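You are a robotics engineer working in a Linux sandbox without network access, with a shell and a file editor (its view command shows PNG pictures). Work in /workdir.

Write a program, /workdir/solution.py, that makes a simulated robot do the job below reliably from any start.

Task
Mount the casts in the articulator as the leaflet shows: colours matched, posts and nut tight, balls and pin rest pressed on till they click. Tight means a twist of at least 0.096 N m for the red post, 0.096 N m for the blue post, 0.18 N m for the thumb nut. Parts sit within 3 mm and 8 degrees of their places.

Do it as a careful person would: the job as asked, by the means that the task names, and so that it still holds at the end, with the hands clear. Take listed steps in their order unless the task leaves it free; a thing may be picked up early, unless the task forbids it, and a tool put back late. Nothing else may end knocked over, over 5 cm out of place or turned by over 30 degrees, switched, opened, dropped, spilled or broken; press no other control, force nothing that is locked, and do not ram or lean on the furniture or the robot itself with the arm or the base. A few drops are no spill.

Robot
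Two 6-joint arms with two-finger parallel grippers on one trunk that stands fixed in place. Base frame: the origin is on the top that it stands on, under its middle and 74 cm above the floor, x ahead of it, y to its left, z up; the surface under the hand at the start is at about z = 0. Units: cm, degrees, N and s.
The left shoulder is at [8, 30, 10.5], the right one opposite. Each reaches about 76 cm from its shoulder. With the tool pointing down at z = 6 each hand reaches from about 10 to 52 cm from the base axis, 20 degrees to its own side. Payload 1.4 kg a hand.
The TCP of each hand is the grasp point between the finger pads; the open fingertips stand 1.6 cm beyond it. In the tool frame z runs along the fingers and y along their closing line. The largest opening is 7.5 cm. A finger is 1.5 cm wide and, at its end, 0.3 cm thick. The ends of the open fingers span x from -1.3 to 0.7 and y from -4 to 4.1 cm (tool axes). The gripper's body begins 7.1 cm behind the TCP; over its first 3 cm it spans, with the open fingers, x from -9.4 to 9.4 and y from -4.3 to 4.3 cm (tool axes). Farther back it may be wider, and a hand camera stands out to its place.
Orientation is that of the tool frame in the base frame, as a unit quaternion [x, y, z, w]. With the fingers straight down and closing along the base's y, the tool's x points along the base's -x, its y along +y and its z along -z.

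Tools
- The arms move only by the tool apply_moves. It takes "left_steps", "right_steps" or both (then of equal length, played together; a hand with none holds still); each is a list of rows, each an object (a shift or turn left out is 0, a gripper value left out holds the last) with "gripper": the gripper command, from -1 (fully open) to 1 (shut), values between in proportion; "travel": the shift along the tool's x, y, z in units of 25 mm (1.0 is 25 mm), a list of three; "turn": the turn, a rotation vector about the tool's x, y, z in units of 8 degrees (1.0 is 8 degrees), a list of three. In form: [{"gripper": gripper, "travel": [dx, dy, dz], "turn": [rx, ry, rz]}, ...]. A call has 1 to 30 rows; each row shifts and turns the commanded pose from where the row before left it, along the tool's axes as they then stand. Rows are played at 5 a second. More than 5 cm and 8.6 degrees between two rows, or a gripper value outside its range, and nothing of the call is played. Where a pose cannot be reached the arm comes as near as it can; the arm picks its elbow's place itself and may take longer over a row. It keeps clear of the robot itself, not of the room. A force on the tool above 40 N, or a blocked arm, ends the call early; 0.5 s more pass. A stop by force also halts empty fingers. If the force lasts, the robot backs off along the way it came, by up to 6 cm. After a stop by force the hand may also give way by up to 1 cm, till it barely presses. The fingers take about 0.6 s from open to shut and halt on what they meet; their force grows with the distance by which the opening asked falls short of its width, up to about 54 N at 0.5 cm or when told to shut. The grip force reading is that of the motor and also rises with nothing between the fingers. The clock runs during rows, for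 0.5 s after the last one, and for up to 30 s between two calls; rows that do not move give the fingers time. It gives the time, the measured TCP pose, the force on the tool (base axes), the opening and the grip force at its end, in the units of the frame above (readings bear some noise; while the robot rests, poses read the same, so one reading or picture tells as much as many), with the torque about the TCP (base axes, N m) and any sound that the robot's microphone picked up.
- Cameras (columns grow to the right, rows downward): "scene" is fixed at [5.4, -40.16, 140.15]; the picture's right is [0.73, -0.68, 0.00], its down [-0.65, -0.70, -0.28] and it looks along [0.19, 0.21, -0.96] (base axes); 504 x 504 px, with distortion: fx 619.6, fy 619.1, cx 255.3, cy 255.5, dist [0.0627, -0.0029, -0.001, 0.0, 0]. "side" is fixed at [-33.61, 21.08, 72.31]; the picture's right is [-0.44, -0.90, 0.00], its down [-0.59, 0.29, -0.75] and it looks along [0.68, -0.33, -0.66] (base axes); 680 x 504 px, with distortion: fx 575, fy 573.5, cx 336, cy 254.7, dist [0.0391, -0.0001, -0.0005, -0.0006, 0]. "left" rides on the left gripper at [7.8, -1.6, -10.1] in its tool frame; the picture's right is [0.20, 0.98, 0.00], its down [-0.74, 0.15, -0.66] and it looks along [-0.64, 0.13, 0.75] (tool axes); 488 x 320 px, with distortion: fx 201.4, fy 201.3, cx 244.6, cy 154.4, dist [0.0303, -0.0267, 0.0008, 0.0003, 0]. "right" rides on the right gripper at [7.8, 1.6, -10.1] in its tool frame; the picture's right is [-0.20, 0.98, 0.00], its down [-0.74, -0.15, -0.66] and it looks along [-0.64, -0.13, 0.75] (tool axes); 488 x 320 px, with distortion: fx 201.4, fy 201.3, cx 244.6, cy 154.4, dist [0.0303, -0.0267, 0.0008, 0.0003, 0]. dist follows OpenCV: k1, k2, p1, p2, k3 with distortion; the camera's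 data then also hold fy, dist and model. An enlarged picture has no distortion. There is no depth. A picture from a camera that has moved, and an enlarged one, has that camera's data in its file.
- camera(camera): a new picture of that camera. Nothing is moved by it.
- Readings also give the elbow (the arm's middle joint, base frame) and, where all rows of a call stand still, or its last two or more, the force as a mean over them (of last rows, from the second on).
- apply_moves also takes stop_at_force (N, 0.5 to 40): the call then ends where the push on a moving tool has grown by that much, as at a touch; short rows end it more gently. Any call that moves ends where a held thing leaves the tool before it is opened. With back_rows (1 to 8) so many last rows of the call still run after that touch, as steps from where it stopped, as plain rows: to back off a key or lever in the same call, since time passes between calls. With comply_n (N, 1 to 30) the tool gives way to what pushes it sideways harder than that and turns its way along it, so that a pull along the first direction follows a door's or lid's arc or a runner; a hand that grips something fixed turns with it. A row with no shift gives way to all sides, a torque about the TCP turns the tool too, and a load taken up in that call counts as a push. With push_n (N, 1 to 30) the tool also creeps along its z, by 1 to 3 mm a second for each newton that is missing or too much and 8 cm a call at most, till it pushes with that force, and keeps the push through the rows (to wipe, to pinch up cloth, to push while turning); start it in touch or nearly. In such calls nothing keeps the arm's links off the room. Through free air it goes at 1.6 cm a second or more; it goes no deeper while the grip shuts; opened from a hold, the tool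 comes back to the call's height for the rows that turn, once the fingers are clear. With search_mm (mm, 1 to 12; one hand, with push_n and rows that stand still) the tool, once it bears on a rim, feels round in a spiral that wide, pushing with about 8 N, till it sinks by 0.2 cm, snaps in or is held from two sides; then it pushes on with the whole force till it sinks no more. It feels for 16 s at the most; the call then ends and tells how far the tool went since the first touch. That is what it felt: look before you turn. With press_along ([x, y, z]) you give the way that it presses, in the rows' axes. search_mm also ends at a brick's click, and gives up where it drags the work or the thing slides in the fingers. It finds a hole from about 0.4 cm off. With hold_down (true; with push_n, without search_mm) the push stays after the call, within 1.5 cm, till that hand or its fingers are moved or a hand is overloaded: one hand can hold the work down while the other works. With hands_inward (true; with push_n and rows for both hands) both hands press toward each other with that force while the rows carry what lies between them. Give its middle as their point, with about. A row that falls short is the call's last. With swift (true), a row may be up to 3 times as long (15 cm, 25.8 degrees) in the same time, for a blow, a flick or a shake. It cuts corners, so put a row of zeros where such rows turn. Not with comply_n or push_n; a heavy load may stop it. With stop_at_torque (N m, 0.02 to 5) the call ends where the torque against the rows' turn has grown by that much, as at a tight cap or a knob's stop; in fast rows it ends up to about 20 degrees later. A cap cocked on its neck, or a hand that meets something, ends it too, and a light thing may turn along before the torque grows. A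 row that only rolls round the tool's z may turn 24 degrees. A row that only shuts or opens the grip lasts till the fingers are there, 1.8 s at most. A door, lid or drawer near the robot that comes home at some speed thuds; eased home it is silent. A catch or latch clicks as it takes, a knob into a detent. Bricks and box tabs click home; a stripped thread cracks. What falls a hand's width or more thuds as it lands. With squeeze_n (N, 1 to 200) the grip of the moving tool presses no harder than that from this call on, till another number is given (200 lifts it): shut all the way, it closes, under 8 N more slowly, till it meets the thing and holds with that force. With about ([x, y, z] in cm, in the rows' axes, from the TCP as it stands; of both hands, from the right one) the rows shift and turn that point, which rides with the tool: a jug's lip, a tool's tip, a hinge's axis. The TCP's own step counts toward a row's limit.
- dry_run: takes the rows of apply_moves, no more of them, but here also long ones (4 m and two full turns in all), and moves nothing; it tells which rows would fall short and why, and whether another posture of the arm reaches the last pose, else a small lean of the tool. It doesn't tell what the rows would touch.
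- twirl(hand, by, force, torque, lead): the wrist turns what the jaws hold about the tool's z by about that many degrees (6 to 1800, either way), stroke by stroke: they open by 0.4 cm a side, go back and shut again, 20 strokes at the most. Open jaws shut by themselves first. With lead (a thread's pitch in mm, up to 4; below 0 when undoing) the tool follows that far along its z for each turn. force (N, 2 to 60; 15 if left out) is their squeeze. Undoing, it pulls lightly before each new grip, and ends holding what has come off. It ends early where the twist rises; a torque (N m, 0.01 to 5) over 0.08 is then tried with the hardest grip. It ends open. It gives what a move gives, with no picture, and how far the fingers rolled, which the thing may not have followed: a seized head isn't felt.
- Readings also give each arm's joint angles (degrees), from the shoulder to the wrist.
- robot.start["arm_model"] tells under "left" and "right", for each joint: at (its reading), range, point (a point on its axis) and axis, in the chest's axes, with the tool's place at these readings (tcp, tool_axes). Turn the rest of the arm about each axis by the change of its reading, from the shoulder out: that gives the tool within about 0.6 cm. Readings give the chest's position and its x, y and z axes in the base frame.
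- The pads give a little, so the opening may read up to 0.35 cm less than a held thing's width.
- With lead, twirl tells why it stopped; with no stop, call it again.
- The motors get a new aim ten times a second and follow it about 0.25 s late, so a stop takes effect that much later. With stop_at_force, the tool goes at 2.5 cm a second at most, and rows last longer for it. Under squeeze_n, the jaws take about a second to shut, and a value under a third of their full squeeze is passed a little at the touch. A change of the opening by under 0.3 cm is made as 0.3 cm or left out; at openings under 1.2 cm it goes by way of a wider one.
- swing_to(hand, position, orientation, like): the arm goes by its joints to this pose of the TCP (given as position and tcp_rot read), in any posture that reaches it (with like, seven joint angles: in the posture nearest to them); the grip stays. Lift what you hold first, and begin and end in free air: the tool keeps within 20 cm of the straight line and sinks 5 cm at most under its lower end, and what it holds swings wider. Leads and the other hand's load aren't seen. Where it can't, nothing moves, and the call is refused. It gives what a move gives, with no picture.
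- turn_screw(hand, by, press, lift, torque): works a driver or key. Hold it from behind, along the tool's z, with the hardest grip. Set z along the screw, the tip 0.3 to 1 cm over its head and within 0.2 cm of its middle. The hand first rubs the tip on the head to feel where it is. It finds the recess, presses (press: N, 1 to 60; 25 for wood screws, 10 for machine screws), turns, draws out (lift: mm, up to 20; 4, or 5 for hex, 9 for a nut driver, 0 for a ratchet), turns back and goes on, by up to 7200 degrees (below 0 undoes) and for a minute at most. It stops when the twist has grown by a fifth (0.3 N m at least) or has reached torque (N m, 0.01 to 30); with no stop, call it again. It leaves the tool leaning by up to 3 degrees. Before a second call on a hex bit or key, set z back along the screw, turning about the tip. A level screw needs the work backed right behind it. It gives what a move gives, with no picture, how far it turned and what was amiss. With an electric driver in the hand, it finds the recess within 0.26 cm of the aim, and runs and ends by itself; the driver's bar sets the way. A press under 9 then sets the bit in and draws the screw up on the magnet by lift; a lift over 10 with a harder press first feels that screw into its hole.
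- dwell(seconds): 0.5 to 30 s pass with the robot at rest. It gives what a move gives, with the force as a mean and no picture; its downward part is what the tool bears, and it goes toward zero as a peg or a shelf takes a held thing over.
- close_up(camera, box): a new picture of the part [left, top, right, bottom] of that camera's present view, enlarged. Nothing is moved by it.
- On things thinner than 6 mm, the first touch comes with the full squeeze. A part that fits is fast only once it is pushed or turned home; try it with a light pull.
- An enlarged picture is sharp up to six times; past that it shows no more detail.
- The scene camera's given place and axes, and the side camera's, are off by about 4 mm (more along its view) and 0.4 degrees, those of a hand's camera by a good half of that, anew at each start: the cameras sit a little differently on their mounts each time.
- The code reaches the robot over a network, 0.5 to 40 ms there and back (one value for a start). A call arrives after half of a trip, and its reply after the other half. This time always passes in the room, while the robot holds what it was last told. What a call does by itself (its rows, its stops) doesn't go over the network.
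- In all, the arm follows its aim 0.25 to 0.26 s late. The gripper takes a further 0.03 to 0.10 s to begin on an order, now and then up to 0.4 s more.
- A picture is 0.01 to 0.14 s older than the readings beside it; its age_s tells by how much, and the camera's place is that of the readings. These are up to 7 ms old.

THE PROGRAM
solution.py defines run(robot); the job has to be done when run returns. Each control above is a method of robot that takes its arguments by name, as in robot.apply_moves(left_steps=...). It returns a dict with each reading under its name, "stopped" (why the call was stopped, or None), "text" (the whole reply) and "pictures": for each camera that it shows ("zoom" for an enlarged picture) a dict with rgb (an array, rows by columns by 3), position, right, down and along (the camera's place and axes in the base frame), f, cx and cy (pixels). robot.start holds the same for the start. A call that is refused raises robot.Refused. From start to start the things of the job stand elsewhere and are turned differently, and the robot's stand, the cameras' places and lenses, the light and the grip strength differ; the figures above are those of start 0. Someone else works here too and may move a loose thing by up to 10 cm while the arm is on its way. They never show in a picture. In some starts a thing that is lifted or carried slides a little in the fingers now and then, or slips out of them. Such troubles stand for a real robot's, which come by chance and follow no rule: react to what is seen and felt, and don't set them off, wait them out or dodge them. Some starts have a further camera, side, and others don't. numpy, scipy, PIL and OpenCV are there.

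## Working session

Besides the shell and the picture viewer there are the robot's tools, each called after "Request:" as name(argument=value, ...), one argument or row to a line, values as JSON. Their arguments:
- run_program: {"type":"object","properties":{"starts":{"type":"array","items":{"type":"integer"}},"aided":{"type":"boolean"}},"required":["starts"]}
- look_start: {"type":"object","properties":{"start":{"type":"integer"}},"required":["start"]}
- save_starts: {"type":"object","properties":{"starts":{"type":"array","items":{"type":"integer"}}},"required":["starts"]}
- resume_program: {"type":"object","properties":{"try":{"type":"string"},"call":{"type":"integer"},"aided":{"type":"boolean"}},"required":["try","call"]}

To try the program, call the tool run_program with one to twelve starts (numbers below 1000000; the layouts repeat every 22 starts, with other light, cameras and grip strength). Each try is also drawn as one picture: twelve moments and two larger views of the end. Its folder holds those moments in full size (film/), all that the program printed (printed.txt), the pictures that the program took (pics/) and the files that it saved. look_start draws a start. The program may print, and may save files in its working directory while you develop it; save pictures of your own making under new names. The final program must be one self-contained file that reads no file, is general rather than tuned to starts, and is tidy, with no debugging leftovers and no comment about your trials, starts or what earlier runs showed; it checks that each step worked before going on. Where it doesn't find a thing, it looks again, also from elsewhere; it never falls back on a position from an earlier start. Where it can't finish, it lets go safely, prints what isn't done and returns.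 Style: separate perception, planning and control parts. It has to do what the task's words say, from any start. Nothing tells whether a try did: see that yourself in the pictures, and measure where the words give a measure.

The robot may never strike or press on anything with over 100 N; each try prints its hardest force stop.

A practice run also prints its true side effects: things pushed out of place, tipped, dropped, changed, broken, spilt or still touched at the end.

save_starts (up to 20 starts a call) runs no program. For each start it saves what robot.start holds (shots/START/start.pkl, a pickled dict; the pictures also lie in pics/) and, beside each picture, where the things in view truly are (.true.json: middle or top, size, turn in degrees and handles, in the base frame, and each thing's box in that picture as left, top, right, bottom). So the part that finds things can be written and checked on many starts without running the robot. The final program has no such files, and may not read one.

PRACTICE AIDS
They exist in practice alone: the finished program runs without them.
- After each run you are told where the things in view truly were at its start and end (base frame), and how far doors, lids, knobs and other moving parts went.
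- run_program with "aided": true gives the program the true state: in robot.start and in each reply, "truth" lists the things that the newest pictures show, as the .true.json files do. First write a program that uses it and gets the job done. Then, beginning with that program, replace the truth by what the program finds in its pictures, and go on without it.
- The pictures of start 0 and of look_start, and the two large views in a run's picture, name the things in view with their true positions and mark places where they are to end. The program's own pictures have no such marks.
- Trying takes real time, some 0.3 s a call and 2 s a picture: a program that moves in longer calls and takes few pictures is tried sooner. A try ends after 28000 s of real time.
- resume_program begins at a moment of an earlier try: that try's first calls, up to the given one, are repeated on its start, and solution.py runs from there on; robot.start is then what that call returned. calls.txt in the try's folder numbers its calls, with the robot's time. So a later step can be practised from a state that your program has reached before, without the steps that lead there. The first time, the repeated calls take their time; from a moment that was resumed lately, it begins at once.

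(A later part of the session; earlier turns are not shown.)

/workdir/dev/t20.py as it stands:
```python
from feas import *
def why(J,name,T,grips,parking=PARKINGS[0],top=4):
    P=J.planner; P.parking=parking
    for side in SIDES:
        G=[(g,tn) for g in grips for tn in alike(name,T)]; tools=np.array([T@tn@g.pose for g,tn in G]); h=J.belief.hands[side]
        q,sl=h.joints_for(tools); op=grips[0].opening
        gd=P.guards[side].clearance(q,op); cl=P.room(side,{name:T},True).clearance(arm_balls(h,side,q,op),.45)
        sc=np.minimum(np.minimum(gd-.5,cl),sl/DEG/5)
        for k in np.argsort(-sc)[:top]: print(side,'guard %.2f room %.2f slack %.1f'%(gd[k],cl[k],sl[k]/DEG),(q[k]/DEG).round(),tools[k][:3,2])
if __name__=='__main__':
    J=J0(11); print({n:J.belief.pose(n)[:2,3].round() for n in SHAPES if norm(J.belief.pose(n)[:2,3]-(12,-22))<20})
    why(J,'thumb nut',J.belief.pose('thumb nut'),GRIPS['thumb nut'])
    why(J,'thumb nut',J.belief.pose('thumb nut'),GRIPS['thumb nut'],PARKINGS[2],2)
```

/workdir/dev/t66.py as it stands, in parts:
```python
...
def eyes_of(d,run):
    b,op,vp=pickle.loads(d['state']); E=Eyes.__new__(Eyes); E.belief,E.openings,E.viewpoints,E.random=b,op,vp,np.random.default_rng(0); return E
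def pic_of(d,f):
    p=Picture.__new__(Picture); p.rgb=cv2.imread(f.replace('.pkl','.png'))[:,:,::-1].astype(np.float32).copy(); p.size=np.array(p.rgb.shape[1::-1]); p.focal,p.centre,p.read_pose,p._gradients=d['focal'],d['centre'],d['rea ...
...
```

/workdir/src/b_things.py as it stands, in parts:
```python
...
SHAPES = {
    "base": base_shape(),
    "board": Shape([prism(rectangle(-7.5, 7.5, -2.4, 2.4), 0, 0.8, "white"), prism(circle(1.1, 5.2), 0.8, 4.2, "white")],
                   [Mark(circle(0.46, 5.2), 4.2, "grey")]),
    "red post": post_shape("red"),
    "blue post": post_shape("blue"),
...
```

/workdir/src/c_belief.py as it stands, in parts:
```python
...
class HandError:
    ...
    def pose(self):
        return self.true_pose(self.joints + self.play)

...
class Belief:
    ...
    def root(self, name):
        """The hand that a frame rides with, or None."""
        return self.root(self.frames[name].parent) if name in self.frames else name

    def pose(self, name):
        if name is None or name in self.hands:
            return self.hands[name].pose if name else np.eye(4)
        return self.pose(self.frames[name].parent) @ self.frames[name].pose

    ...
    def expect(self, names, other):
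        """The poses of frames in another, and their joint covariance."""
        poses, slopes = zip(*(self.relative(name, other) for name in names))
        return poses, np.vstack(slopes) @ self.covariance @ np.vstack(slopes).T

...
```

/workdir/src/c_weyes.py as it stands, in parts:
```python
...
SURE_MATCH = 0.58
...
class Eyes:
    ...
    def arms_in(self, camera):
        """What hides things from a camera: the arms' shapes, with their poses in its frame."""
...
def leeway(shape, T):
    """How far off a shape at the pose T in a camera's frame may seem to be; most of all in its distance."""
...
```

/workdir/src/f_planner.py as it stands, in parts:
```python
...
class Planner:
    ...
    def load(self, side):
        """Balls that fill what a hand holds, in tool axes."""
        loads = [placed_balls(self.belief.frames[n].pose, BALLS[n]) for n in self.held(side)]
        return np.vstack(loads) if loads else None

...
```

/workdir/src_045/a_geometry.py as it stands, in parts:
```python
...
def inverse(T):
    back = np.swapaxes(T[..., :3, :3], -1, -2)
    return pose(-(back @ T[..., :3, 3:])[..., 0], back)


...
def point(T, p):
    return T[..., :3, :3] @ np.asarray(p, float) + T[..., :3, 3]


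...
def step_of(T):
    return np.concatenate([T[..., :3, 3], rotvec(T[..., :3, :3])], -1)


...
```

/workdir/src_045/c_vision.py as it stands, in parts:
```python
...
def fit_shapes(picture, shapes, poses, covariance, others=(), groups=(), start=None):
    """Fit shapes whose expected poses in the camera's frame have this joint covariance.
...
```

View /workdir/pics/m1.png

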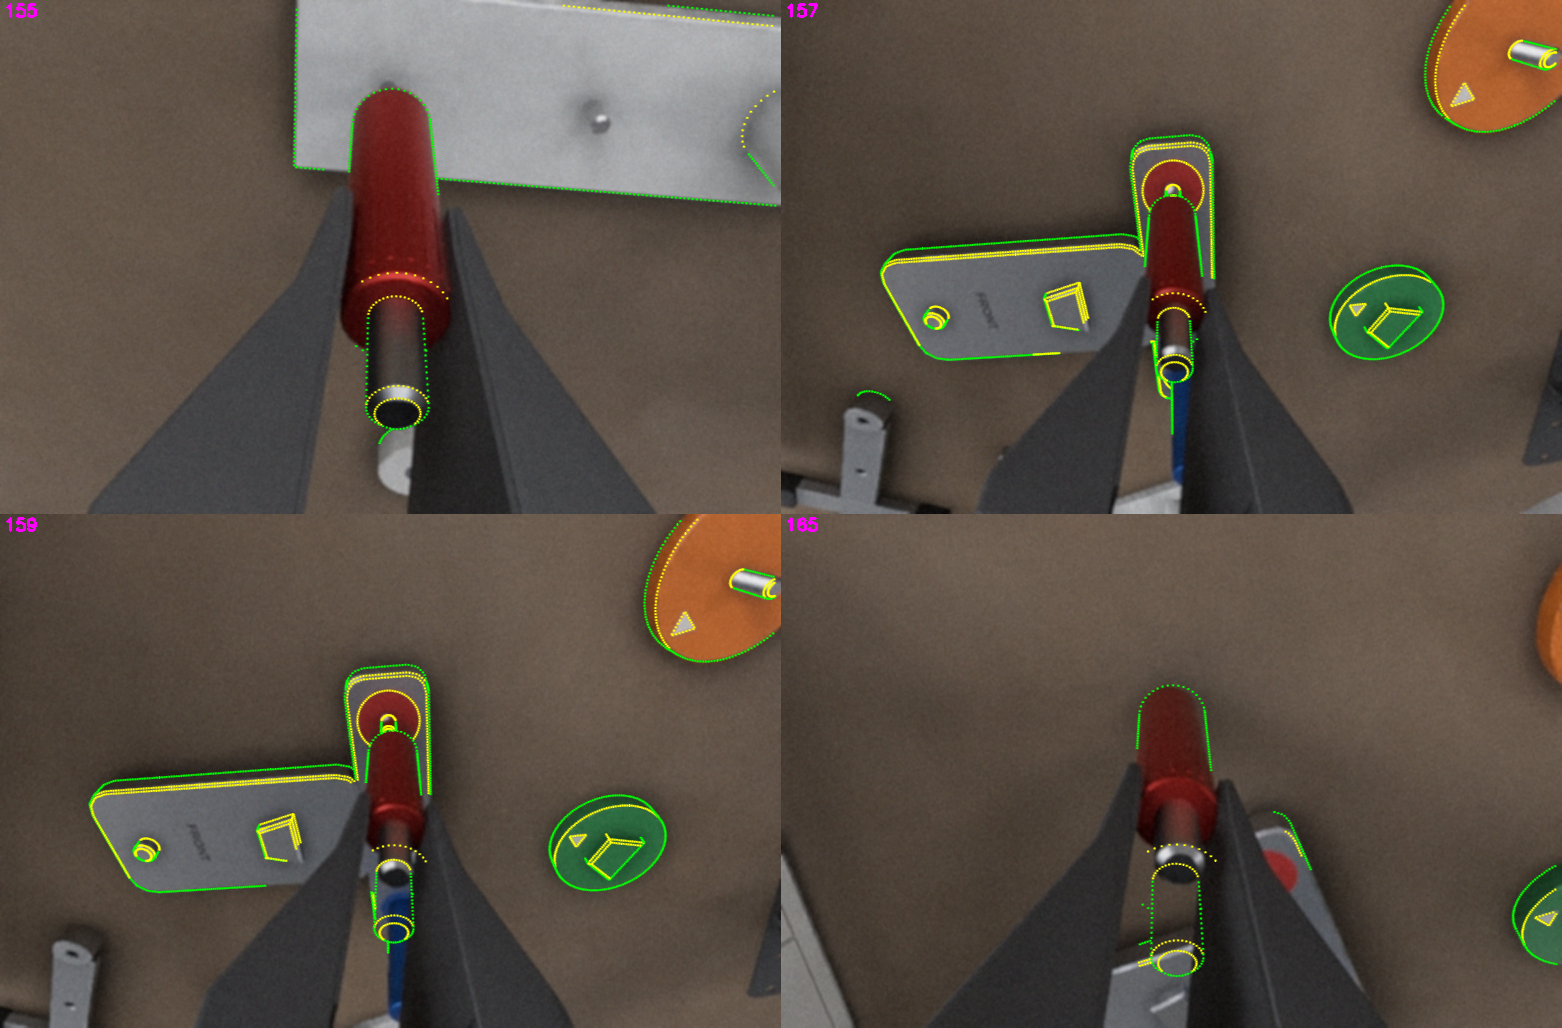

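```bash
cd /workdir && cat dev/spy.py dev/tr.py | cut -c1-220; cat dev/t22.py | head -20
```

```text
# ---- dev harness
import pickle, time, os, json, sys, types
np.set_printoptions(precision=2,suppress=True,linewidth=200)
LONG={'base':'articulator base','beam':'cross beam','green plate':'green mounting plate','orange plate':'orange mounting plate','red ball':'red hinge ball','blue ball':'blue hinge ball','board':'parts board','putty tub':
SHORT={v:k for k,v in LONG.items()}
U6=np.r_[1,1,1,DEG,DEG,DEG]
class Spy:
    n=0; t=0; truth={}; pics=0
    def __init__(s,robot): s.__dict__['r']=robot; s.__dict__['start']=robot.start; s.__dict__['Refused']=robot.Refused; Spy.note(robot.start)
    def proxy(s,start): s.__dict__['start']=start; return s
    @staticmethod
    def note(r):
        Spy.t=r.get('time_s',Spy.t)
        for t in r.get('truth') or []: Spy.truth[SHORT.get(t['name'],t['name'])]=t
    def __getattr__(s,name):
        def f(**k):
            Spy.n+=1; r=getattr(s.r,name)(**k); Spy.note(r)
            extra={a:b for a,b in r.items() if not(a.startswith(('left_','right_','chest')) or a in('text','pictures','time_s','truth') or 'joints allow' in a or b is None)}
            if extra and name not in('camera','close_up'): log('    >',name,extra)
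            return r
        return f
def log(*a):
    with open('log.txt','a') as f: print(f'[{Spy.n} {Spy.t:.0f}s]',*a,file=f)
def truth_pose(n,t=None):
    t=t or Spy.truth[n]; R=rot(t['yaw']*DEG*Z)
    if t['tilt']>45: R=R@rot(90*DEG*Y)
    return pose(np.array(t['centre'])-R@SHAPES[n].centre,R)
def overlay(pic,items,others=(),up=2):
    im=cv2.resize(pic.rgb[:,:,::-1].astype(np.uint8),None,fx=up,fy=up,interpolation=cv2.INTER_CUBIC)
    for k,(s,T) in enumerate(items):
        o=visible_outline(pic,s,T,items[:k]+items[k+1:]+list(others))
        for p,r in zip(o.pixels,o.rim): cv2.circle(im,tuple(np.round(((p+.5)*up-.5)*16).astype(int)),9,(0,255,0) if r else (0,255,255),-1,cv2.LINE_AA,4)
    return im
_study=Eyes.study
def study(self,picture,camera,names):
    _reg(); os.makedirs('looks',exist_ok=True); b=self.belief; fr=camera+' camera'
    state=pickle.dumps((b,self.openings,self.viewpoints)); before={n:b.relative(n,fr)[0] for n in b.frames if n in SHAPES}
    t=time.process_time(); fits=_study(self,picture,camera,names); t=time.process_time()-t
    log(f'    look {camera[0]}',' | '.join(f"{n} m{f.match:.2f} l{f.length:.0f} d{norm(point(f.pose,SHAPES[n].centre)-point(before[n],SHAPES[n].centre)):.2f}" for n,f in fits.items() if n in names or n=='base'))
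    back=inverse(b.pose(fr))
    cv2.imwrite(f'looks/{Spy.n:04d}.png',picture.rgb[:,:,::-1].astype(np.uint8))
    pickle.dump(dict(state=state,camera=camera,names=names,fits=fits,focal=picture.focal,centre=picture.centre,read=picture.read_pose,truth=dict(Spy.truth),hands=self.arms_in(camera),after={n:back@b.pose(n) for n in befo
    return fits
Eyes.study=study
def _reg():
    m=types.ModuleType('sol'); m.__dict__.update(globals()); sys.modules['sol']=m
    for v in list(globals().values()):
        if isinstance(v,type) and v.__module__ in(__name__,'sol'): v.__module__='sol'
class Pk(pickle.Pickler):
    def persistent_id(s,o): return 'robot' if isinstance(o,Spy) else None
def checkpoint(job,tag):
    _reg()
    for l in job.bench.eyes.lenses.values(): l._gradients={}
    Pk(open(f'cp_{tag}.pkl','wb')).dump((job,Spy.n,Spy.truth)); log('CHECKPOINT',tag,'call',Spy.n)
def restore(robot,path):
    _reg()
    u=type('U',(pickle.Unpickler,),{'persistent_load':lambda s,p:robot})(open(path,'rb'))
    job,Spy.n,Spy.truth=u.load(); return job
def seed_from_truth(job,start):
    import glob
    for f in glob.glob(f'/workdir/shots/{start}/pics/*.true.json'):
        for t in json.load(open(f))['things']: Spy.truth.setdefault(SHORT.get(t['name'],t['name']),t)
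    a,b=(np.array(Spy.truth[n]['centre']) for n in('red post','blue post'))
    Spy.truth.setdefault('board',dict(centre=[b[0],b[1],2.1],yaw=np.arctan2(*(b-a)[1::-1])/DEG,tilt=0))
    for n,T in pickle.load(open('/workdir/dev/scenery.pkl','rb'))[start%22].items():
        if n in SCENERY and n not in Spy.truth: job.belief.put(n,None,T,spread(.1,.1))
    for n,t in Spy.truth.items():
        if n=='leaflet': job.belief.put(n,None,flat_pose(*t['centre'][:2],t['yaw']*DEG)@pose((0,-1.9,0))@stances(n)[0],spread(.1,.1))
        elif n in SHAPES:
            T=truth_pose(n); T[2,3]={'red post':.8,'blue post':.8,'incisal pin':1.2}.get(n,.9 if t['tilt']>45 else 0)
            A=adjoint(inverse(pose((0,0,0),T[:3,:3])))
            job.belief.put(n,None,T,A@spread((.2,.2,.01),(.1,.1,0 if n in ROUND_PARTS and t['tilt']<45 else 1.5))@A.T+(spread(0,(2,2,0)) if n=='incisal pin' else 0))
        else: job.planner.obstacles.append((flat_pose(*t['centre'][:2],t['yaw']*DEG,t['centre'][2]),np.array(t['size'])/2+1,0))
def fresh(robot,path,done):
    """a new Bench from the truth kept in a checkpoint; the first `done` steps are mounted"""
    restore(robot,path); J=Bench(robot.proxy(start_of(start_number()))); seed_from_truth(J,start_number())
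    for s in STEPS[:done]: J.belief.put(s.name,'base',pose(s.seat),spread(.05,(.5,.5,.5*(s.name not in ROUND_PARTS))))
    for a in J.arms.values(): a.call('dwell',seconds=.5); a.lose_aim()
    return J
def start_of(n): return pickle.load(open(f'/workdir/shots/{n}/start.pkl','rb'))
def start_number():
    n=int(os.getcwd().split('start')[-1].split('_')[0]); return {6:50,7:51}.get(n%22,n%22)
def errs(job,*names):
    for n in names:
        t=Spy.truth[n]; T=job.belief.pose(n)
        log('  truth',n,t['centre'],'yaw',t['yaw'],'tilt',t['tilt'],t.get('foot_top_z'),'belief',point(T,SHAPES[n].centre),'yaw %.1f tilt %.1f'%(yaw_of(T)/DEG,np.arccos(min(1,T[2,2]))/DEG))
def state(arm,tag=''):
    r=arm.reading; s=arm.side
    log(' ',tag,'pos',arm.pose[:3,3],'aim-read',arm.aim[:3,3]-reading_pose(r,s)[:3,3],'F',arm.force,'T',r[s+'_wrist_torque'],'w',arm.opening,'gf',r[s+'_gripper_force'],'q',(arm.hand.joints/DEG).round(0))
_reg()
import traceback
DEPTH=[0]
def brief(v):
    if isinstance(v,(Arm,)): return v.side
    if isinstance(v,Step): return v.name
    if isinstance(v,Grip): return 'grip(tilt %.0f%s)'%(np.arccos(-v.pose[2,2].clip(-1,1))/DEG*np.sign(v.pose[2,0]+1e-9),' skew %.0f'%(v.skew/DEG) if v.skew else '')
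    if isinstance(v,Leg): return f'leg({v.side} {brief(v.grip)} {v.goal[:3,3]} c{v.cost:.1f} {"last" if v.last else "relay"})'
    if isinstance(v,(float,np.floating)): return '%.2f'%v
    if isinstance(v,(list,tuple)): return '['+', '.join(map(brief,v))+']'
    if isinstance(v,(str,int,bool,Trouble)) or v is None: return str(v)
    return '.'
def traced(cls,name,after=None,quiet=False):
    f=getattr(cls,name)
    def g(self,*a,**k):
        if not quiet: log('|'*DEPTH[0]+name,*map(brief,a))
        DEPTH[0]+=1
        try: r=f(self,*a,**k)
        except Trouble as e:
            if not hasattr(e,'told'): e.told=1; log('|'*DEPTH[0]+'TROUBLE in',name,':',e,'@',[x.name for x in traceback.extract_tb(e.__traceback__) if x.name!='g'])
            raise
        finally: DEPTH[0]-=1
        if after:
            try: after(self,r,*a,**k)
            except KeyError: pass
        return r
    setattr(cls,name,g)
def seat_err(J,name):
    t=Spy.truth[name]; B=truth_pose('base'); B[2,3]=0; s=[s for s in STEPS if s.name==name][0]
    c=point(inverse(B),t['centre']); T=J.belief.relative(name,'base')[0]
    log(f"   = {name}: true xy {c[:2]-s.seat[:2]-SHAPES[name].centre[:2]} z {t['foot_top_z']} yaw {wrap((t['yaw']-Spy.truth['base']['yaw'])*DEG)/DEG:.0f} tilt {t['tilt']} | belief {T[:3,3]-s.seat} yaw {yaw_of(T)/DEG:.1f}
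def _glide(arm,r,T,*a,**k):
    if k.get('learn')==False: log('   glide: miss',arm.pose[:3,3]-T[:3,3],'F',arm.force,*[(Spy.truth[n]['foot_top_z'][0],Spy.truth[n]['tilt']) for n in SHAPES if n in Spy.truth and arm.belief.root(n)==arm.side])
traced(Arm,'glide',_glide,True)
traced(Arm,'fingers',lambda arm,r,*a,**k:log('   fingers',arm.opening,r[arm.side+'_gripper_force'],k),True)
traced(Planner,'next_leg',lambda s,r,*a:log('   plan',brief(r),s.parking[0]/DEG),True); traced(Planner,'sweep',lambda s,r,*a:log('   sweep',brief(r)),True)
traced(Bench,'place',lambda J,r,step:step.name=='thumb nut' and log('PLACED nut'),True)
traced(Bench,'calibrate',lambda J,r,arm:log('   cal',arm.hand.values[:3],arm.hand.values[3:11]/DEG,'mount',J.belief.frames[arm.side+' camera'].pose[:3,3]))
traced(Bench,'reach_for',lambda J,r,arm,name,grip,lift:errs(J,name),True)
traced(Bench,'take',lambda J,r,arm,step,grip:log('   in hand',step_of(J.belief.frames[step.name].pose@grip.pose)/U6))
traced(Bench,'line_up',lambda J,r,arm,name,onto,goal,h:seat_err(J,name),True)
traced(Bench,'lower',lambda J,r,arm,step,goal:seat_err(J,step.name))
traced(Bench,'set_down',lambda J,r,arm,name,T:errs(J,name)); traced(Bench,'leave',lambda J,r,name,leg:errs(J,name),True)
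traced(Finder,'check_dip',lambda s,r,cam,n:log('   dip %.0f'%(np.arccos(s.belief.pose(n)[2,2])/DEG),Spy.truth.get(n,{}).get('tilt')),True)
traced(Bench,'push_on',lambda J,r,arm,step,g,aside:log('   sank to %.2f'%J.height(step.name,g),r,aside,*([Spy.truth[step.name]['foot_top_z'][0],Spy.truth[step.name]['tilt']] if step.name in Spy.truth else [])),True)
traced(Bench,'astray',lambda J,r,step:log('   astray %.2f %.2f %.1f'%(r[0],r[1],r[2]/DEG)),True)
def _tyaw(): return '%.0f'%(wrap((Spy.truth['upper cast']['yaw']-Spy.truth['base']['yaw'])*DEG)/DEG)
traced(Screwing,'stroke',lambda S,r,a,b,sq=200,push=0:log(f'   stroke {(b-a)/DEG:.0f} sq {sq} push {push} Tz {r:.3f} togo {S.to_go/TURN:.2f}',Spy.truth.get(S.name,{}).get('foot_top_z'),*([_tyaw()] if S.name=='thumb nut' 
traced(StackScrewing,'stack_yaw',lambda S,r:log('   stack yaw %.1f true'%(r/DEG),_tyaw()),True)
traced(StackScrewing,'off_centre',lambda S,r:[log('   off centre',S.belief.pose('base')[:3,:3].T@r)]+[seat_err(S.bench,n) for n in ('upper arm','orange plate')],True)
traced(Bench,'press',lambda J,r,step:seat_err(J,step.name)); traced(Arm,'bear_down',lambda arm,r,T,at,f:log('   bear',f,point(arm.pose,at)-point(T,at),arm.force),True); traced(Screwing,'run',lambda S,r:seat_err(S.bench,S
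traced(Bench,'slide_base',lambda J,r,leg:errs(J,'base')); traced(Bench,'find'); traced(Bench,'sight',None,True); traced(Bench,'check_seated',None,True)
traced(Finder,'search',lambda s,r,camera,names,*_:log('   search',camera,len(names),'lost',r),True)
traced(Finder,'gone',lambda s,r,names:r and log('   gone',r),True)
traced(Eyes,'see_fingers',lambda s,r,side:log('   fingers seen m%.2f'%r.match,s.belief.frames[side+' camera'].pose[:3,3]),True); traced(Bench,'inspect'); traced(Guard,'note_halt',lambda s,r,*a:log('   halts',[h[1] for h 
traced(Bench,'look_down_on',lambda J,r,spot,d:log('   look down on',spot,r),True); traced(Arm,'back_out'); traced(Job,'recover'); traced(Job,'attempt',None,True)
def look_at(J,tag):
    p=J.eyes.picture('scene',carry(J.belief.pose('base'),np.array([[-8,-9,0],[8,9,14],[8,-9,0],[-8,9,14.]])),1); cv2.imwrite(f'scene_{tag}.png',p.rgb[:,:,::-1].astype(np.uint8))
def _done(job,r,step):
    checkpoint(job,STEPS.index(step)+1); log('DONE',step.name,'cpu %.0f'%time.process_time(),time.strftime('%H:%M')); seat_err(job.bench,step.name)
traced(Job,'do',_done); traced(Job,'survey',lambda job,r:checkpoint(job,0))
def _sur(b,r,name,*a):
    if r>SURPRISING: log('     surprise',name,'%.0f'%r)
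traced(Belief,'surprise',_sur,True)
_run=run
def run(robot):
    try: _run(Spy(robot)); log('END')
    except Exception: log('CRASH',traceback.format_exc()); raise
def go_on(robot,path,upto=99):
    job=restore(Spy(robot),path)
    try:
        for step in STEPS[len(job.done):upto]: job.do(step)
    except Trouble as e: log('STOPPED',e)
    except Exception: log('CRASH',traceback.format_exc()); raise
    job.withdraw(); log('END')
from t20 import *
class NoRobot: start=None
def load_cp(run,k): return restore(None,f'/workdir/runs/{run}/cp_{k}.pkl')
if __name__=='__main__':
    job=load_cp('035_start4',11); J=job.bench; b=J.belief
    for n in ('upper arm','leaflet'): T=b.pose(n); print(n,T[:3,3],yaw_of(T)/DEG)
    print([ (t['name'],t['centre'],t['yaw'],t['size']) for t in Spy.truth.values() if t['name']=='leaflet'])
    why(J,'upper arm',b.pose('upper arm'),GRIPS['upper arm']+OFF_CENTRE_GRIPS['upper arm'])
    s=STEPS[11]; print('seat'); why(J,'upper arm',J.seat(s),GRIPS['upper arm'])
    for side in SIDES: print(side,J.planner.grip_costs(side,'upper arm',GRIPS['upper arm'],J.seat(s),s.entry+.7)[0])
```

```bash
cd /workdir && cat > dev/t70.py <<'E'
from t66 import *
def slides_of(E,picture,camera,name):
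    belief, shape = E.belief, SHAPES[name]
    (T,), covariance = belief.expect([name], f"{camera} camera")
    down = -belief.pose(name)[2, :3]
    covariance = covariance + leeway(shape, T) + block_diag(0.2 ** 2 * np.outer(down, down), np.zeros((3, 3)))
    slides = np.arange(0, 0.5 * shape.radius + 0.4, 0.35)
    others=E.arms_in(camera)
    return slides,[fit_shapes(picture, [shape], [T @ pose(s * down)], covariance, others)[0] for s in slides],T,down
for run in sorted(sum((glob.glob(f'/workdir/runs/{r}*') for r in sys.argv[1].split(',')),[])):
    for f in sorted(glob.glob(run+'/looks/*.pkl')):
        d=pickle.load(open(f,'rb')); n=d['names'][0]
        if d['camera']=='scene' or n not in d['fits'] or d['fits'][n].match>=SURE_MATCH: continue
        E=eyes_of(d,run); b=E.belief
        if b.root(n)!=d['camera'] or n not in d['truth']: continue
        t0=time.process_time()
        s,fits,T,down=slides_of(E,pic_of(d,f),d['camera'],n)
        m=np.array([x.match*(x.length>2) for x in fits]); k=m.argmax(); got=step_of(inverse(T)@fits[k].pose)[:3]@down
        true=point(b.pose(n),SHAPES[n].centre)[2]-d['truth'][n]['centre'][2]
        flag='JUMP' if m[k]>max(m[0]+.1,.45) else ''
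        if flag or abs(true)>.5: print(run[-12:],f[-8:-4],n,'m %.2f'%d['fits'][n].match,m,'got %.2f true %.2f'%(got,true),flag,'%.1fs'%(time.process_time()-t0),flush=True)
E
cd dev && (python3 t70.py 047_start17,047_start18 > /tmp/a.txt 2>&1 &  python3 t70.py 047_start19,045 > /tmp/b.txt 2>&1; wait); cat /tmp/a.txt /tmp/b.txt | cut -c1-170 | head -90
```

```text
047_start177 0558 lower cast m 0.58 [0.26 0.63 0.45 0.46 0.46 0.18 0.19 0.19] got -0.10 true 0.05 JUMP 0.2s
047_start179 0555 wax bite m 0.53 [0.62 0.64 0.74 0.35 0.29 0.33 0.19] got -0.05 true 0.01 JUMP 0.2s
047_start187 0157 red post m 0.49 [0.35 0.34 0.44 0.56 0.72 0.72 0.73 0.54] got 1.83 true 1.85 JUMP 0.2s
047_start187 0159 red post m 0.35 [0.35 0.35 0.42 0.44 0.49 0.65 0.65 0.66] got 2.01 true 1.70 JUMP 0.2s
047_start187 0165 red post m 0.27 [0.23 0.23 0.23 0.21 0.29 0.28 0.29 0.29] got 1.70 true 1.66  0.2s
047_start187 0540 lower cast m 0.53 [0.32 0.58 0.4  0.38 0.36 0.25 0.25 0.25] got -0.07 true 0.02 JUMP 0.2s
047_start189 0172 red post m 0.37 [0.3  0.31 0.44 0.45 0.86 0.85 0.85 0.85] got 1.84 true 1.86 JUMP 0.2s
047_start189 0174 red post m 0.57 [0.35 0.37 0.4  0.44 0.44 0.66 0.67 0.67] got 2.16 true 2.09 JUMP 0.1s
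047_start189 0176 red post m 0.45 [0.34 0.34 0.36 0.38 0.39 0.64 0.66 0.65] got 2.17 true 2.00 JUMP 0.1s
047_start189 0182 red post m 0.39 [0.39 0.39 0.3  0.28 0.32 0.32 0.79 0.79] got 2.51 true 2.51 JUMP 0.1s
045_start181 1055 wax bite m 0.47 [0.27 0.3  0.53 0.54 0.56 0.62 0.31] got 1.16 true 1.43 JUMP 0.3s
045_start181 1109 wax bite m 0.44 [0.56 0.58 0.66 0.24 0.28 0.23 0.2 ] got -0.08 true 0.20 JUMP 0.2s
045_start187 0503 lower cast m 0.43 [0.23 0.23 0.48 0.48 0.54 0.26 0.26 0.27] got 1.17 true 0.05 JUMP 0.2s
045_start187 0629 wax bite m 0.49 [0.32 0.5  0.36 0.27 0.29 0.07 0.06] got 0.51 true 0.23 JUMP 0.2s
045_start187 0632 wax bite m 0.34 [0.31 0.49 0.32 0.31 0.3  0.05 0.05] got 0.43 true 0.24 JUMP 0.2s
045_start194 0547 lower cast m 0.36 [0.34 0.3  0.56 0.57 0.57 0.33 0.33 0.32] got 1.33 true 0.12 JUMP 0.3s
047_start196 0559 wax bite m 0.53 [0.46 0.51 0.63 0.28 0.27 0.22 0.12] got -0.32 true -0.07 JUMP 0.3s
```

```bash
cd /workdir && sed -n 1,260p src/f_planner.py
```

```text
# ======================================================================================
# Planning: grips and moves
# ======================================================================================

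PAD = np.array([(x, 0, z) for z in np.arange(1.55, -1.6, -0.1) for x in np.arange(0.55, max(-1.5, 0.9 * z - 1.95), -0.1)])


@dataclass
class Grip:
    """A pose of the tool in a part's frame, the part's width between the pads, and a penalty.

    With a skew the hand comes turned about the upright, and the closing fingers turn the part.
    They also level it, as they always close along a level line.
    """
    pose: np.ndarray
    width: float
    cost: float = 0.0
    spare: float = 1.3
    skew: float = 0.0

    @property
    def opening(self):
        return min(self.width + self.spare, FULL_OPENING)

    def on(self, T):
        """Where the tool goes for this grip on a part at the pose T."""
        tool = T @ self.pose
        levelling = turn_onto(tool[:3, 1], unit(tool[:3, 1] * (1, 1, 0)))
        return turned(tool, rot(self.skew * Z) @ levelling, tool[:3, 3])


def grips_at(centre, heights, width, yaws=(0,), tilts=range(-50, 51, 10), cost=0.0):
    """Grips whose pads close on an upright line of a part, between two heights.

    At yaw 0 they close along the part's y. A tilt turns the tool about its closing line.
    """
    out = []
    for tilt in tilts:
        lean = DOWN @ rot(tilt * DEG * Y)
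        pad = PAD @ lean.T
        lift = heights[0] - pad[:, 2].min()
        ahead = -pad[pad[:, 2] + lift < heights[1] + 0.01, 0].mean() if tilt else 0.0
        out += [Grip(flat_pose(*centre, yaw * DEG) @ pose((ahead, 0, lift), lean), width, cost) for yaw in yaws]
    return out


def side_grips(heights, width):
    """Grips on a round part that lies on its side, with the fingertips just clear of the table."""
    out = []
    for tilt in (45, 50, 55, 60, 70, 80, 90, 100, 110, 120, 130, 135):
        for side in (1, -1):
            lean = DOWN @ rot(side * tilt * DEG * Y)
            pad = PAD @ lean.T
            ahead = -side * (width / 2 - 0.2 - (-side * pad[:, 0]).max())
            touching = pad[np.abs(pad[:, 0] + ahead) < 0.1, 2]
            lift = max(np.mean(heights) - touching.mean(), (heights[0] - pad[:, 2].min()) if tilt < 90 else -np.inf)
            out.append(Grip(pose((ahead, 0, lift), lean), width, 0.3 if side > 0 else 0.8))
    return out


def end_grips(length):
    """Grips on both ends of a short round part that lies on its side."""
    lying = pose(length / 2 * Z, np.array([-Y, Z, -X]).T)
    return [Grip(lying @ grip.pose, length, 1.0) for grip in grips_at((0, 0), (-0.65, 0.5), length, both_ways(0))]


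def tip_presses(centre, radius):
    """Poses in which the nearly shut fingertips bear on a ball, or with radius 0 on a flat top."""
    out = []
    for tilt in range(-20, 21, 5):
        lean = DOWN @ rot(tilt * DEG * Y)
        tip = (-0.5 * np.sign(tilt) * (radius == 0), 0, 1.55 + 0.9 * radius)
        out.append(Grip(pose(centre - lean @ tip, lean), 0.0, abs(tilt) / 10, 0.6))
    return out


def both_ways(*yaws):
    return [yaw + half for yaw in yaws for half in (0, 180)]


def cast_grips(heights):
    return grips_at((0, 0), heights, 5.6, both_ways(0)) + grips_at((0, 1.4), heights, 6.65, both_ways(90), cost=0.5)


def outline_grips(outline, heights):
    """Grips across a flat part, at all the yaws at which its two farthest ends lie opposite each other."""
    out = []
    for yaw in range(0, 360, 10):
        turn = rot(yaw * DEG * Z)[:2, :2]
        seen = outline @ turn
        ends = np.array([np.average(seen, 0, np.exp(side * seen[:, 1] / 0.1)) for side in (1, -1)])
        offset, width = np.ptp(ends, axis=0)
        if offset < 1.3:
            out += grips_at(turn @ ends.mean(0), heights, width, [yaw], cost=0.5 + offset)
    return out


ANY_YAW = range(0, 360, 15)
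GRIPS = {
    "base": grips_at((0, 0.5), (0.5, 1.5), 6.4, both_ways(90)) + grips_at((0, -4), (0.5, 1.5), 6.4, both_ways(90), cost=0.5),
    "red post": grips_at((0, 0), (4.2, 6.7), 1.8, tilts=range(-70, 71, 10)) + side_grips((4.2, 6.7), 1.8),
    "beam": grips_at((0, 0), (0.15, 1.0), 2.2),
    "red ball": grips_at((0, 0), (0.25, 1.3), 1.8) + side_grips((0.15, 1.3), 1.8),
    "green plate": grips_at((0, 0), (0.2, 1.0), 5.6, ANY_YAW),
    "pin rest": grips_at((0, 0), (0.25, 1.2), 3.0),
    "lower cast": cast_grips((0.9, 2.3)),
    "wax bite": grips_at((0, -0.2), (0.15, 1.0), 5.1, both_ways(0)) + grips_at((0, 1.0), (0.15, 1.0), 6.6, both_ways(90), cost=0.5),
    "upper cast": cast_grips((2.0, 3.7)),
    "upper arm": grips_at((0, 2.6), (0.45, 1.2), 2.4, both_ways(90)),
    "incisal pin": grips_at((0, 0), (10.0, 11.6), 1.4, tilts=range(-35, 16, 5))
    + grips_at((0, 0), (10.0, 11.6), 1.4, tilts=(-60, -50, -40, 30, 40, 50), cost=4) + side_grips((10.0, 11.6), 1.4),
    "thumb nut": grips_at((0, 0), (0.3, 1.6), 2.8),
}
GRIPS.update({"blue post": GRIPS["red post"], "blue ball": GRIPS["red ball"], "orange plate": GRIPS["green plate"]})
OFF_CENTRE_GRIPS = {
    "red ball": end_grips(2.58),
    "blue ball": end_grips(2.58),
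    "upper arm": [g for x in (-2.7, 2.7) for g in grips_at((x, 5.78), (0.45, 1.2), 2.4, both_ways(0))],
    "beam": [g for x in (-3.5, 3.5) for g in grips_at((x, 0), (0.15, 1.0), 2.2)],
}
OUTLINE_GRIPS = {"lower cast": outline_grips(CAST, (0.9, 2.3)), "wax bite": outline_grips(BITE, (0.15, 1.0)),
                 "upper cast": outline_grips(CAST, (2.0, 3.7))}
SCREW_GRIPS = {name: grips_at((0, 0), heights, width, tilts=(0, 5, -5, 10, -10, 20, -20, 30, -30, 40, -40, 50, -50)) for name, heights, width in (
    ("red post", (4.2, 6.7), 1.8), ("blue post", (4.2, 6.7), 1.8), ("thumb nut", (0.3, 1.6), 2.8))}
PRESSES = {"red ball": tip_presses(1.88 * Z, 0.7), "blue ball": tip_presses(1.88 * Z, 0.7), "pin rest": tip_presses(1.2 * Z, 0)}


def alike(name, T):
    """The turns about its own z that leave a part at the pose T as it is; on its side, y ends level."""
    if name not in ROUND_PARTS:
        yaws = np.array([0, np.pi][:1 + (name == "beam")])
    elif lies(T):
        yaws = np.arctan2(T[2, 1], T[2, 0]) + np.array([0, np.pi])
    else:
        yaws = np.array(ANY_YAW) * DEG - yaw_of(T)
    return pose(rotation=rot(yaws[:, None] * Z))


def all_grips(name, T):
    """Every grip on a part at the pose T, also those that only serve to shift it."""
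    skews = range(-30, 31, 10) if lies(T) or name not in ROUND_PARTS else [0]
    return OUTLINE_GRIPS.get(name) or [
        replace(g, pose=turn @ g.pose, skew=skew * DEG, spare=g.spare + abs(skew) / 20, cost=g.cost + abs(skew) / 10)
        for turn in alike(name, T) for g in GRIPS[name] + OFF_CENTRE_GRIPS.get(name, []) for skew in skews]


def solid_box(solid, margin):
    """The centre, half sizes and corner radius of a box around a solid."""
    halves = np.ptp(solid.corners, axis=0) / 2
    corners = np.abs(solid.corners - solid.centre)[:, :2]
    rounding = max(r for r in np.linspace(0, halves[:2].min(), 9)
                   if norm(np.maximum(corners - halves[:2] + r, 0)).max() < r + 0.06)
    return solid.centre, halves + margin, rounding + margin


def box_balls(centre, halves, rounding):
    radius = max(halves.min(), 0.6)
    inner = np.maximum(halves - radius, 0)
    places = np.array(list(itertools.product(*(np.linspace(-h, h, int(np.ceil(h / radius)) + 1) for h in inner))))
    flat = np.maximum(np.abs(places[:, :2]) - halves[:2] + rounding, 0)
    excess = np.maximum(norm(flat) - max(rounding - radius, 0), 0) * (rounding > radius)
    places[:, :2] -= np.sign(places[:, :2]) * unit(flat) * excess[:, None]
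    return np.c_[centre + places, np.full(len(places), radius)]


BOXES = {name: [solid_box(s, 0.4 * (name in SCENERY)) for s in shape.solids] for name, shape in SHAPES.items()}
BALLS = {name: np.vstack([box_balls(*box) for box in boxes]) for name, boxes in BOXES.items() if name not in SCENERY}


PARKINGS = np.array([(swing, -22, 106, 75, 90, 0) for swing in (-15, -30, -45)] + [(-60, 15, 80, 60, 90, 0)]) * DEG
CAUTIONS = 0.6, 0.1, -0.4
RELAY_COST = 3.0
SIGHT_LINE = np.linspace((7.8, 0, -10, 0), (3.8, 0, -2.5, 0), 6)


@dataclass
class Leg:
    """One carry: the hand, its grip, the pose to put the part in, and whether that is its seat."""
    side: str
    grip: Grip
    goal: np.ndarray
    cost: float
    last: bool = False


class Planner:
    """Finds postures, routes and grips that keep clear of everything that is known."""

    def __init__(self, belief, finder):
        self.belief, self.finder, self.working = belief, finder, None
        self.passed = np.vstack([arm_balls(hand, side, np.array([hand.joints, PARKINGS[0]]), FULL_OPENING).reshape(-1, 4)
                                 for side, hand in belief.hands.items()])
        self.guards = {side: Guard(hand.chain, side) for side, hand in belief.hands.items()}
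        self.obstacles = [(MAST_POSE @ pose(45 * Z), (2.6, 2.6, 45), 2.6), (pose(), (5.3, 5.3, 5), 5.3), (pose(), (4.3, 4.3, 11), 4.3)]
        self.caution, self.parking = CAUTIONS[0], PARKINGS[0]
        self.restless, self.random = 0.0, np.random.default_rng(0)

    def somehow(self, *plans):
        """What one of these ways of planning finds, as cautiously and with the idle arm as little aside as will do."""
        for self.caution, plan, self.parking in itertools.product(CAUTIONS, plans, PARKINGS):
            found = plan()
            if found is not None:
                return found
        self.caution, self.parking = CAUTIONS[0], PARKINGS[0]
        return None

    def overhang(self, side, joints):
        """How far an arm sticks out beyond the table and where it has been; there is no telling what stands there."""
        known = Area(np.vstack([self.finder.table.corners, self.passed[:, :3]]))
        return -known.depth(arm_balls(self.belief.hands[side], side, joints, FULL_OPENING)).min(-1)

    def keeps_in(self, side, joints):
        return self.overhang(side, joints) < 2

    def parked(self, side):
        return self.parking if self.keeps_in(side, self.parking) else PARKINGS[0]

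    def held(self, side):
        return [n for n in SHAPES if self.belief.root(n) == side]

    def load(self, side):
        """Balls that fill what a hand holds, in tool axes."""
        loads = [placed_balls(self.belief.frames[n].pose, BALLS[n]) for n in self.held(side)]
        return np.vstack(loads) if loads else None

    def room(self, side, moved=None, parked=False):
        """What one arm has to keep clear of, now or once the other is parked; moved gives other poses for some things."""
        poses = {n: self.belief.pose(n) for n in self.belief.known(SHAPES) if self.belief.root(n) is None}
        poses.update(moved or {})
        boxes = [(T @ pose(centre), halves, rounding) for n, T in poses.items() if T is not None
                 for centre, halves, rounding in BOXES[n]]
        for other, hand in self.belief.hands.items():
            boxes += [(T @ pose(hand.chain.foot), (3.7, 10.1, 6.7), 0.1) for T in (np.eye(4), hand.footing)]
            if other != side:
                boxes.append((pose(hand.chain.foot + (0, 0, 7)), (5.5, 5.5, 8), 5.5))
                balls = arm_balls(hand, other, self.parked(other) if parked else hand.joints, FULL_OPENING)
                boxes += [(pose(b[:3]), (b[3] + 4,) * 3, b[3] + 4) for b in balls[balls[:, 3] > 0.75][::2]]
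        return Room(boxes + self.obstacles)

    def clearance(self, side, room, joints, opening, load=None, table=0.0):
        balls = arm_balls(self.belief.hands[side], side, joints, opening, load)
        balls[..., :LINK_BALLS, 3] += 0.4 + self.caution
        guard = self.guards[side].clearance(joints, opening) - self.caution
        return np.minimum(room.clearance(balls, table), guard)

    def route(self, side, goal, opening):
        """Postures that lead the arm, with what it holds, to the posture goal."""
        hand, room, load = self.belief.hands[side], self.room(side), self.load(side)
        if self.clearance(side, room, goal[None], opening, load)[0] < -0.5:
            raise Trouble(f"something is in the {side} arm's way")

        def draw(random):
            for reach in (0.15, 0.3, 0.5, 0.9, 1.3):
                low, high = np.minimum(hand.joints, goal) - reach, np.maximum(hand.joints, goal) + reach
                yield from hand.chain.within(random.uniform(low, high, (60, 6)), 3 * DEG)

        def anywhere(joints):
            return self.clearance(side, room, joints, opening, load)
```

```bash
cd /workdir && sed -n 260,480p src/f_planner.py
```

```text
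            return self.clearance(side, room, joints, opening, load)

        def over_table(joints):
            return np.minimum(anywhere(joints), 2.5 + allowed - self.overhang(side, joints))

        allowed = max(self.overhang(side, np.array([hand.joints, goal])).max() + 0.5, 2)
        for clearance, margin in itertools.product((over_table, anywhere), (2.5, 1.2)):
            route = find_route(hand.joints, goal, clearance, draw, margin)
            if route is not None:
                return np.array(route)
        raise Trouble(f"the {side} arm finds no free way")

    def eased(self, side, T):
        """The posture for a pose, with the tool leaning outward as far as the wrist needs it."""
        hand = self.belief.hands[side]
        axis = unit(np.cross(T[:3, 3] - hand.chain.foot, Z))
        joints, slack = hand.joints_for(np.array([turned(T, rot(a * DEG * axis), T[:3, 3]) for a in range(0, 50, 3)]))
        return joints[np.argmax(slack > 2 * DEG)] if slack.max() > 2 * DEG else None

    def over(self, side, T, heights, opening):
        """The posture at the first of these heights over a pose that the arm reaches freely, or else at the last."""
        room, load = self.room(side), self.load(side)
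        for height in heights:
            joints = self.eased(side, shifted(T, height * Z))
            if joints is not None and self.clearance(side, room, joints[None], opening, load)[0] > 0:
                break
        return joints

    def tool_costs(self, side, tools, openings, room, lift):
        """How bad each pose of the tool is for a hand that comes to it from above; inf where it won't do."""
        hand = self.belief.hands[side]
        costs = np.full(len(tools), np.inf)
        use = np.flatnonzero(tools[:, 2, 2] < -0.2)
        if not len(use):
            return costs
        ways = [hand.joints_for(shifted(tools[use], height * Z)) for height in (0, lift)]
        slack = np.min([s for _, s in ways], 0)
        for opening in np.unique(openings[use][slack > 1.5 * DEG]):
            pick = np.flatnonzero((slack > 1.5 * DEG) & (openings[use] == opening))
            low, high = (q[pick] for q, _ in ways)
            free = self.clearance(side, room, low, opening, table=0.45)
            for share in (0.5, 1):
                still = free > 0.15
                if still.any():
                    free[still] = np.minimum(free[still], self.clearance(side, room, (low + share * (high - low))[still], opening))
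            hidden = 2 * (1.2 - room.clearance(placed_balls(tools[use[pick]], SIGHT_LINE), np.inf)).clip(0, 1.5)
            risk = 0.5 / free.clip(0.1) + 6 * DEG / slack[pick] + 0.6 * self.overhang(side, low).clip(0)
            costs[use[pick]] = np.where(free > 0.15, risk + hidden, np.inf)
        return costs + np.arccos(-tools[:, 2, 2].clip(-1, 1)) / (40 * DEG)

    def grip_costs(self, side, name, grips, T, lift, among=None):
        """For each grip on a part at the pose T: how bad it is, and the best turn of it about the part."""
        turns = alike(name, T)
        among = np.arange(len(grips)) if among is None else np.flatnonzero(among)
        tools = T @ turns @ np.array([grips[k].pose for k in among])[:, None]
        openings = np.repeat([grips[k].opening for k in among], len(turns))
        costs = np.full((len(grips), len(turns)), np.inf)
        room = self.room(side, {name: T}, parked=True)
        costs[among] = self.tool_costs(side, tools.reshape(-1, 4, 4), openings, room, lift).reshape(len(among), -1)
        costs += self.restless * self.random.random(costs.shape[0])[:, None]
        return costs.min(1) + [g.cost / 2 for g in grips], turns[costs.argmin(1)]

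    def viewpoint(self, side, target, roll, distance=10):
        """A free posture from which a hand's camera sees a point, with the tool rolled by that much."""
        hand, room = self.belief.hands[side], self.room(side, parked=True)
        outward = np.arctan2(*(target - hand.chain.foot)[1::-1])
        for farther, lean in itertools.product((0, 4, 8, 14, 20), (10, 20, 30, 0, 40, 50, -10)):
            R = rot(outward * Z) @ rot(-lean * DEG * Y) @ DOWN @ rot(roll * DEG * Z)
            joints, slack = hand.joints_for(pose(target - R @ (4.9 - 0.29 * (distance + farther), 0, distance + farther), R))
            if slack > 3 * DEG and self.clearance(side, room, joints[None], FULL_OPENING)[0] > 4 and self.keeps_in(side, joints):
                return joints
        return None

    def aside(self, side, joints, opening):
        """A free posture like this one, but with the camera swung round the tool for a second view."""
        hand = self.belief.hands[side]
        rolls = np.outer(np.array([55, 45, 35]) * DEG, [1, -1]).ravel() * np.sign(hand.joints[5] - joints[5] + 1e-6)
        postures = joints + np.outer(rolls, np.eye(6)[5])
        free = self.clearance(side, self.room(side), postures, opening, self.load(side))
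        fine = (free > 1.2) & (hand.chain.slack(postures) > 1.5 * DEG)
        return postures[fine.argmax()] if fine.any() else None

    def approach(self, name, grips):
        """The hand and the grip that come best to just over a part, or None."""
        raised = [replace(g, pose=shifted(g.pose, 0.6 * Z)) for g in grips]
        ways = {side: self.grip_costs(side, name, raised, self.belief.pose(name), 0.5) for side in SIDES}
        side = min(SIDES, key=lambda s: ways[s][0].min() + self.change_cost(s))
        costs, turns = ways[side]
        k = costs.argmin()
        return (side, replace(grips[k], pose=turns[k] @ grips[k].pose)) if np.isfinite(costs[k]) else None

    def change_cost(self, side):
        return 0.0 if side == self.working else 0.5

    def sweep(self, name, T, grips):
        """The hand, the grip and the angle of the longest clockwise stroke that turns a part at T."""
        yaws = -np.arange(0, 720, 6) * DEG
        turns = pose(rotation=rot(yaws[:, None] * Z))
        strokes = []
        for side, grip in itertools.product(SIDES, grips):
            room = self.room(side, {name: T}, parked=True)
            costs = self.tool_costs(side, T @ turns[:60] @ grip.pose, np.full(60, grip.opening), room, 0.6)
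            fine = np.tile(costs < 6, 2)
            for first in np.flatnonzero(fine[:60] & ~np.roll(fine, 1)[:60]):
                count = np.argmin(fine[first:])
                worth = min(count, 34) * (1 - 0.12 * (costs[(first + np.arange(count)) % 60].mean() + self.change_cost(side)))
                first, count = first + max(count - 34, 0) // 2, min(count, 34)
                strokes.append((worth, side, replace(grip, pose=turns[first] @ grip.pose), (count - 1) * 6 * DEG))
        return max(strokes, key=lambda s: s[0])[1:] if strokes else None

    def handy_rests(self, name, T, sides, near):
        """For each of a few places that these hands reach well: the free poses in which a part at T may be left there."""
        spots = grid_of([(8, -45), (52, 46)], 3.0)
        spots = spots[self.finder.table.depth(spots) > 5 + SHAPES[name].radius]
        rests = pose(level(spots, 0))[:, None] @ resting_poses(name, T)
        balls, free = placed_balls(rests.reshape(-1, 4, 4), BALLS[name]), np.inf
        awkward = 0.05 * norm(spots - near[:2]) + 0.5 * self.finder.unexplained(level(spots, 0))
        for side in sides:
            room, outward = self.room(side, {name: None}, True), spots - self.belief.hands[side].chain.foot[:2]
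            free = np.minimum(free, room.clearance(balls, np.inf).reshape(len(spots), -1))
            tools = pose(level(spots, 3), rot(np.arctan2(*outward.T[::-1])[:, None] * Z) @ rot(-10 * DEG * Y) @ DOWN)
            awkward += (np.abs(norm(outward) - 34) + self.tool_costs(side, tools, np.full(len(spots), 5.0), room, 3)) / len(sides)
        order = np.argsort(awkward - 2 * free.mean(1))
        order = order[np.isfinite(awkward[order]) & (free[order].max(1) > 2)]
        return [rests[k][free[k] > 2] for k in order[spread_out(spots[order], 7, 6)]]

    def transfer(self, name, T, goal, lift, drop):
        """The first leg of a part's way from T to its goal: straight there, or to a rest on the table for a new grip."""
        grips = GRIPS[name]
        takes = {side: self.grip_costs(side, name, grips, T, lift) for side in SIDES}
        gives = {side: self.grip_costs(side, name, grips, goal, drop) for side in SIDES}

        def leg(side, take, give, to):
            costs = take[0] + give[0]
            k = costs.argmin()
            grip = replace(grips[k], pose=take[1][k] @ grips[k].pose)
            return Leg(side, grip, to @ give[1][k] @ inverse(take[1][k]), costs[k], to is goal)

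        plans = [[leg(side, takes[side], gives[side], goal)] for side in SIDES]

        def cost(plan):
            return sum(one.cost for one in plan) + RELAY_COST * (len(plan) - 1) + self.change_cost(plan[0].side)

        for first, second in sorted(itertools.product(SIDES, SIDES), key=lambda p: takes[p[0]][0].min() + gives[p[1]][0].min()):
            floor = takes[first][0].min() + gives[second][0].min() + RELAY_COST + 2
            if min(map(cost, plans)) <= floor + 1:
                break
            for rests in self.handy_rests(name, T, {first, second}, goal[:3, 3]):
                if min(map(cost, plans)) <= floor + 1:
                    break
                for rest in rests:
                    put = self.grip_costs(first, name, grips, rest, 1.5, np.isfinite(takes[first][0]))
                    if np.isfinite(put[0].min()):
                        again = self.grip_costs(second, name, grips, rest, 1.5, np.isfinite(gives[second][0]))
                        plans.append([leg(first, takes[first], put, rest), leg(second, again, gives[second], goal)])
        best = min(plans, key=cost)
        return best[0] if np.isfinite(cost(best)) else None

    def put_away(self, side, name, grip, fall=0.0):
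        """Legs that take a part in this grip to handy places on the table, or so little over it; the best first."""
        T, room, legs = self.belief.pose(name), self.room(side, {name: None}, True), []
        for rest in itertools.chain(*self.handy_rests(name, T, [side], T[:3, 3])):
            rests = rest @ alike(name, np.eye(4))
            costs = self.tool_costs(side, shifted(rests @ grip.pose, fall * Z), np.full(len(rests), grip.opening), room, 1.5)
            costs[np.abs((rests @ grip.pose)[:, 2, 1]) > 0.14] = np.inf
            legs.append(Leg(side, grip, rests[costs.argmin()], costs.min()))
        return sorted((leg for leg in legs if np.isfinite(leg.cost)), key=lambda leg: leg.cost)

    def bring_nearer(self, name, T, goal, lift, drop):
        """A leg that takes a part, by whatever grip reaches it, to a place from where it can go on; or None."""
        grips, own = all_grips(name, T), {name: None if name in OUTLINE_GRIPS else T}
        tools, openings = np.array([g.on(T) for g in grips]), np.array([g.opening for g in grips])
        costs = np.array([self.tool_costs(side, tools, openings, self.room(side, own, True), lift) for side in SIDES])
        costs += [g.cost + self.restless * self.random.random() for g in grips]
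        best = zip(*np.unravel_index(np.argsort(costs, None)[:min(np.isfinite(costs).sum(), 3)], costs.shape))
        legs = (leg for hand, k in best for leg in self.put_away(SIDES[hand], name, grips[k])[:24:2])
        return next((leg for leg in legs if self.transfer(name, leg.goal, goal, 1.5, drop)), None)

    def room_for_posts(self):
        """Where a stud is too near an arm's foot to screw a post on: a leg that slides the base a little. Else None."""
        T, feet = self.belief.pose("base"), np.array([hand.chain.foot for hand in self.belief.hands.values()])

        def room_at(B):
            return norm(carry(B, np.array([step.seat for step in STEPS[:2]]))[:, None] - feet).min()

        if room_at(T) > 12.5:
            return None
        middle, room = point(T, SHAPES["base"].centre), self.room("left", {"base": None}, True)
        goals = [shifted(turned(T, rot(yaw * DEG * Z), middle), shift)
                 for shift in level(np.vstack([circle(3.4)[::2], circle(2)[::5]]), 0) for yaw in range(-18, 19, 6)]
        for goal in sorted(goals, key=room_at, reverse=True)[:40]:
            if room.clearance(placed_balls(between(T, goal, (0.5, 1)), BALLS["base"]), np.inf).min() > 0.8:
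                leg = self.somehow(lambda: self.transfer("base", T, goal, 1.5, 1.5))
                if leg and leg.last:
                    return leg
        return None

    def next_leg(self, step, seat):
        task = step.name, self.belief.pose(step.name), seat, step.lift, step.entry + 0.7
        return self.somehow(lambda: self.transfer(*task), lambda: self.bring_nearer(*task))


def spread_out(spots, apart, count):
    """The numbers of the first few spots that lie this far apart."""
    out = []
    for k, spot in enumerate(spots):
        if len(out) < count and (norm(spots[out] - spot) >= apart).all():
            out.append(k)
    return out


def resting_poses(name, T):
    """The poses in which a part that is now at T may be left on the table, with its middle over the origin."""
    yaws = np.arange(0, 360, 45) * DEG
    count = 0 if name == "incisal pin" else 1 if name in ROUND_PARTS else 4 if name == "beam" else 8
    standing = [flat_pose(0, 0, yaw) for yaw in yaws[:count]]
    may_lie = name == "incisal pin" or "ball" in name or lies(T) and name in ROUND_PARTS
    return np.array(standing + [lying_pose(name, 0, 0, yaw) for yaw in yaws if may_lie])
```

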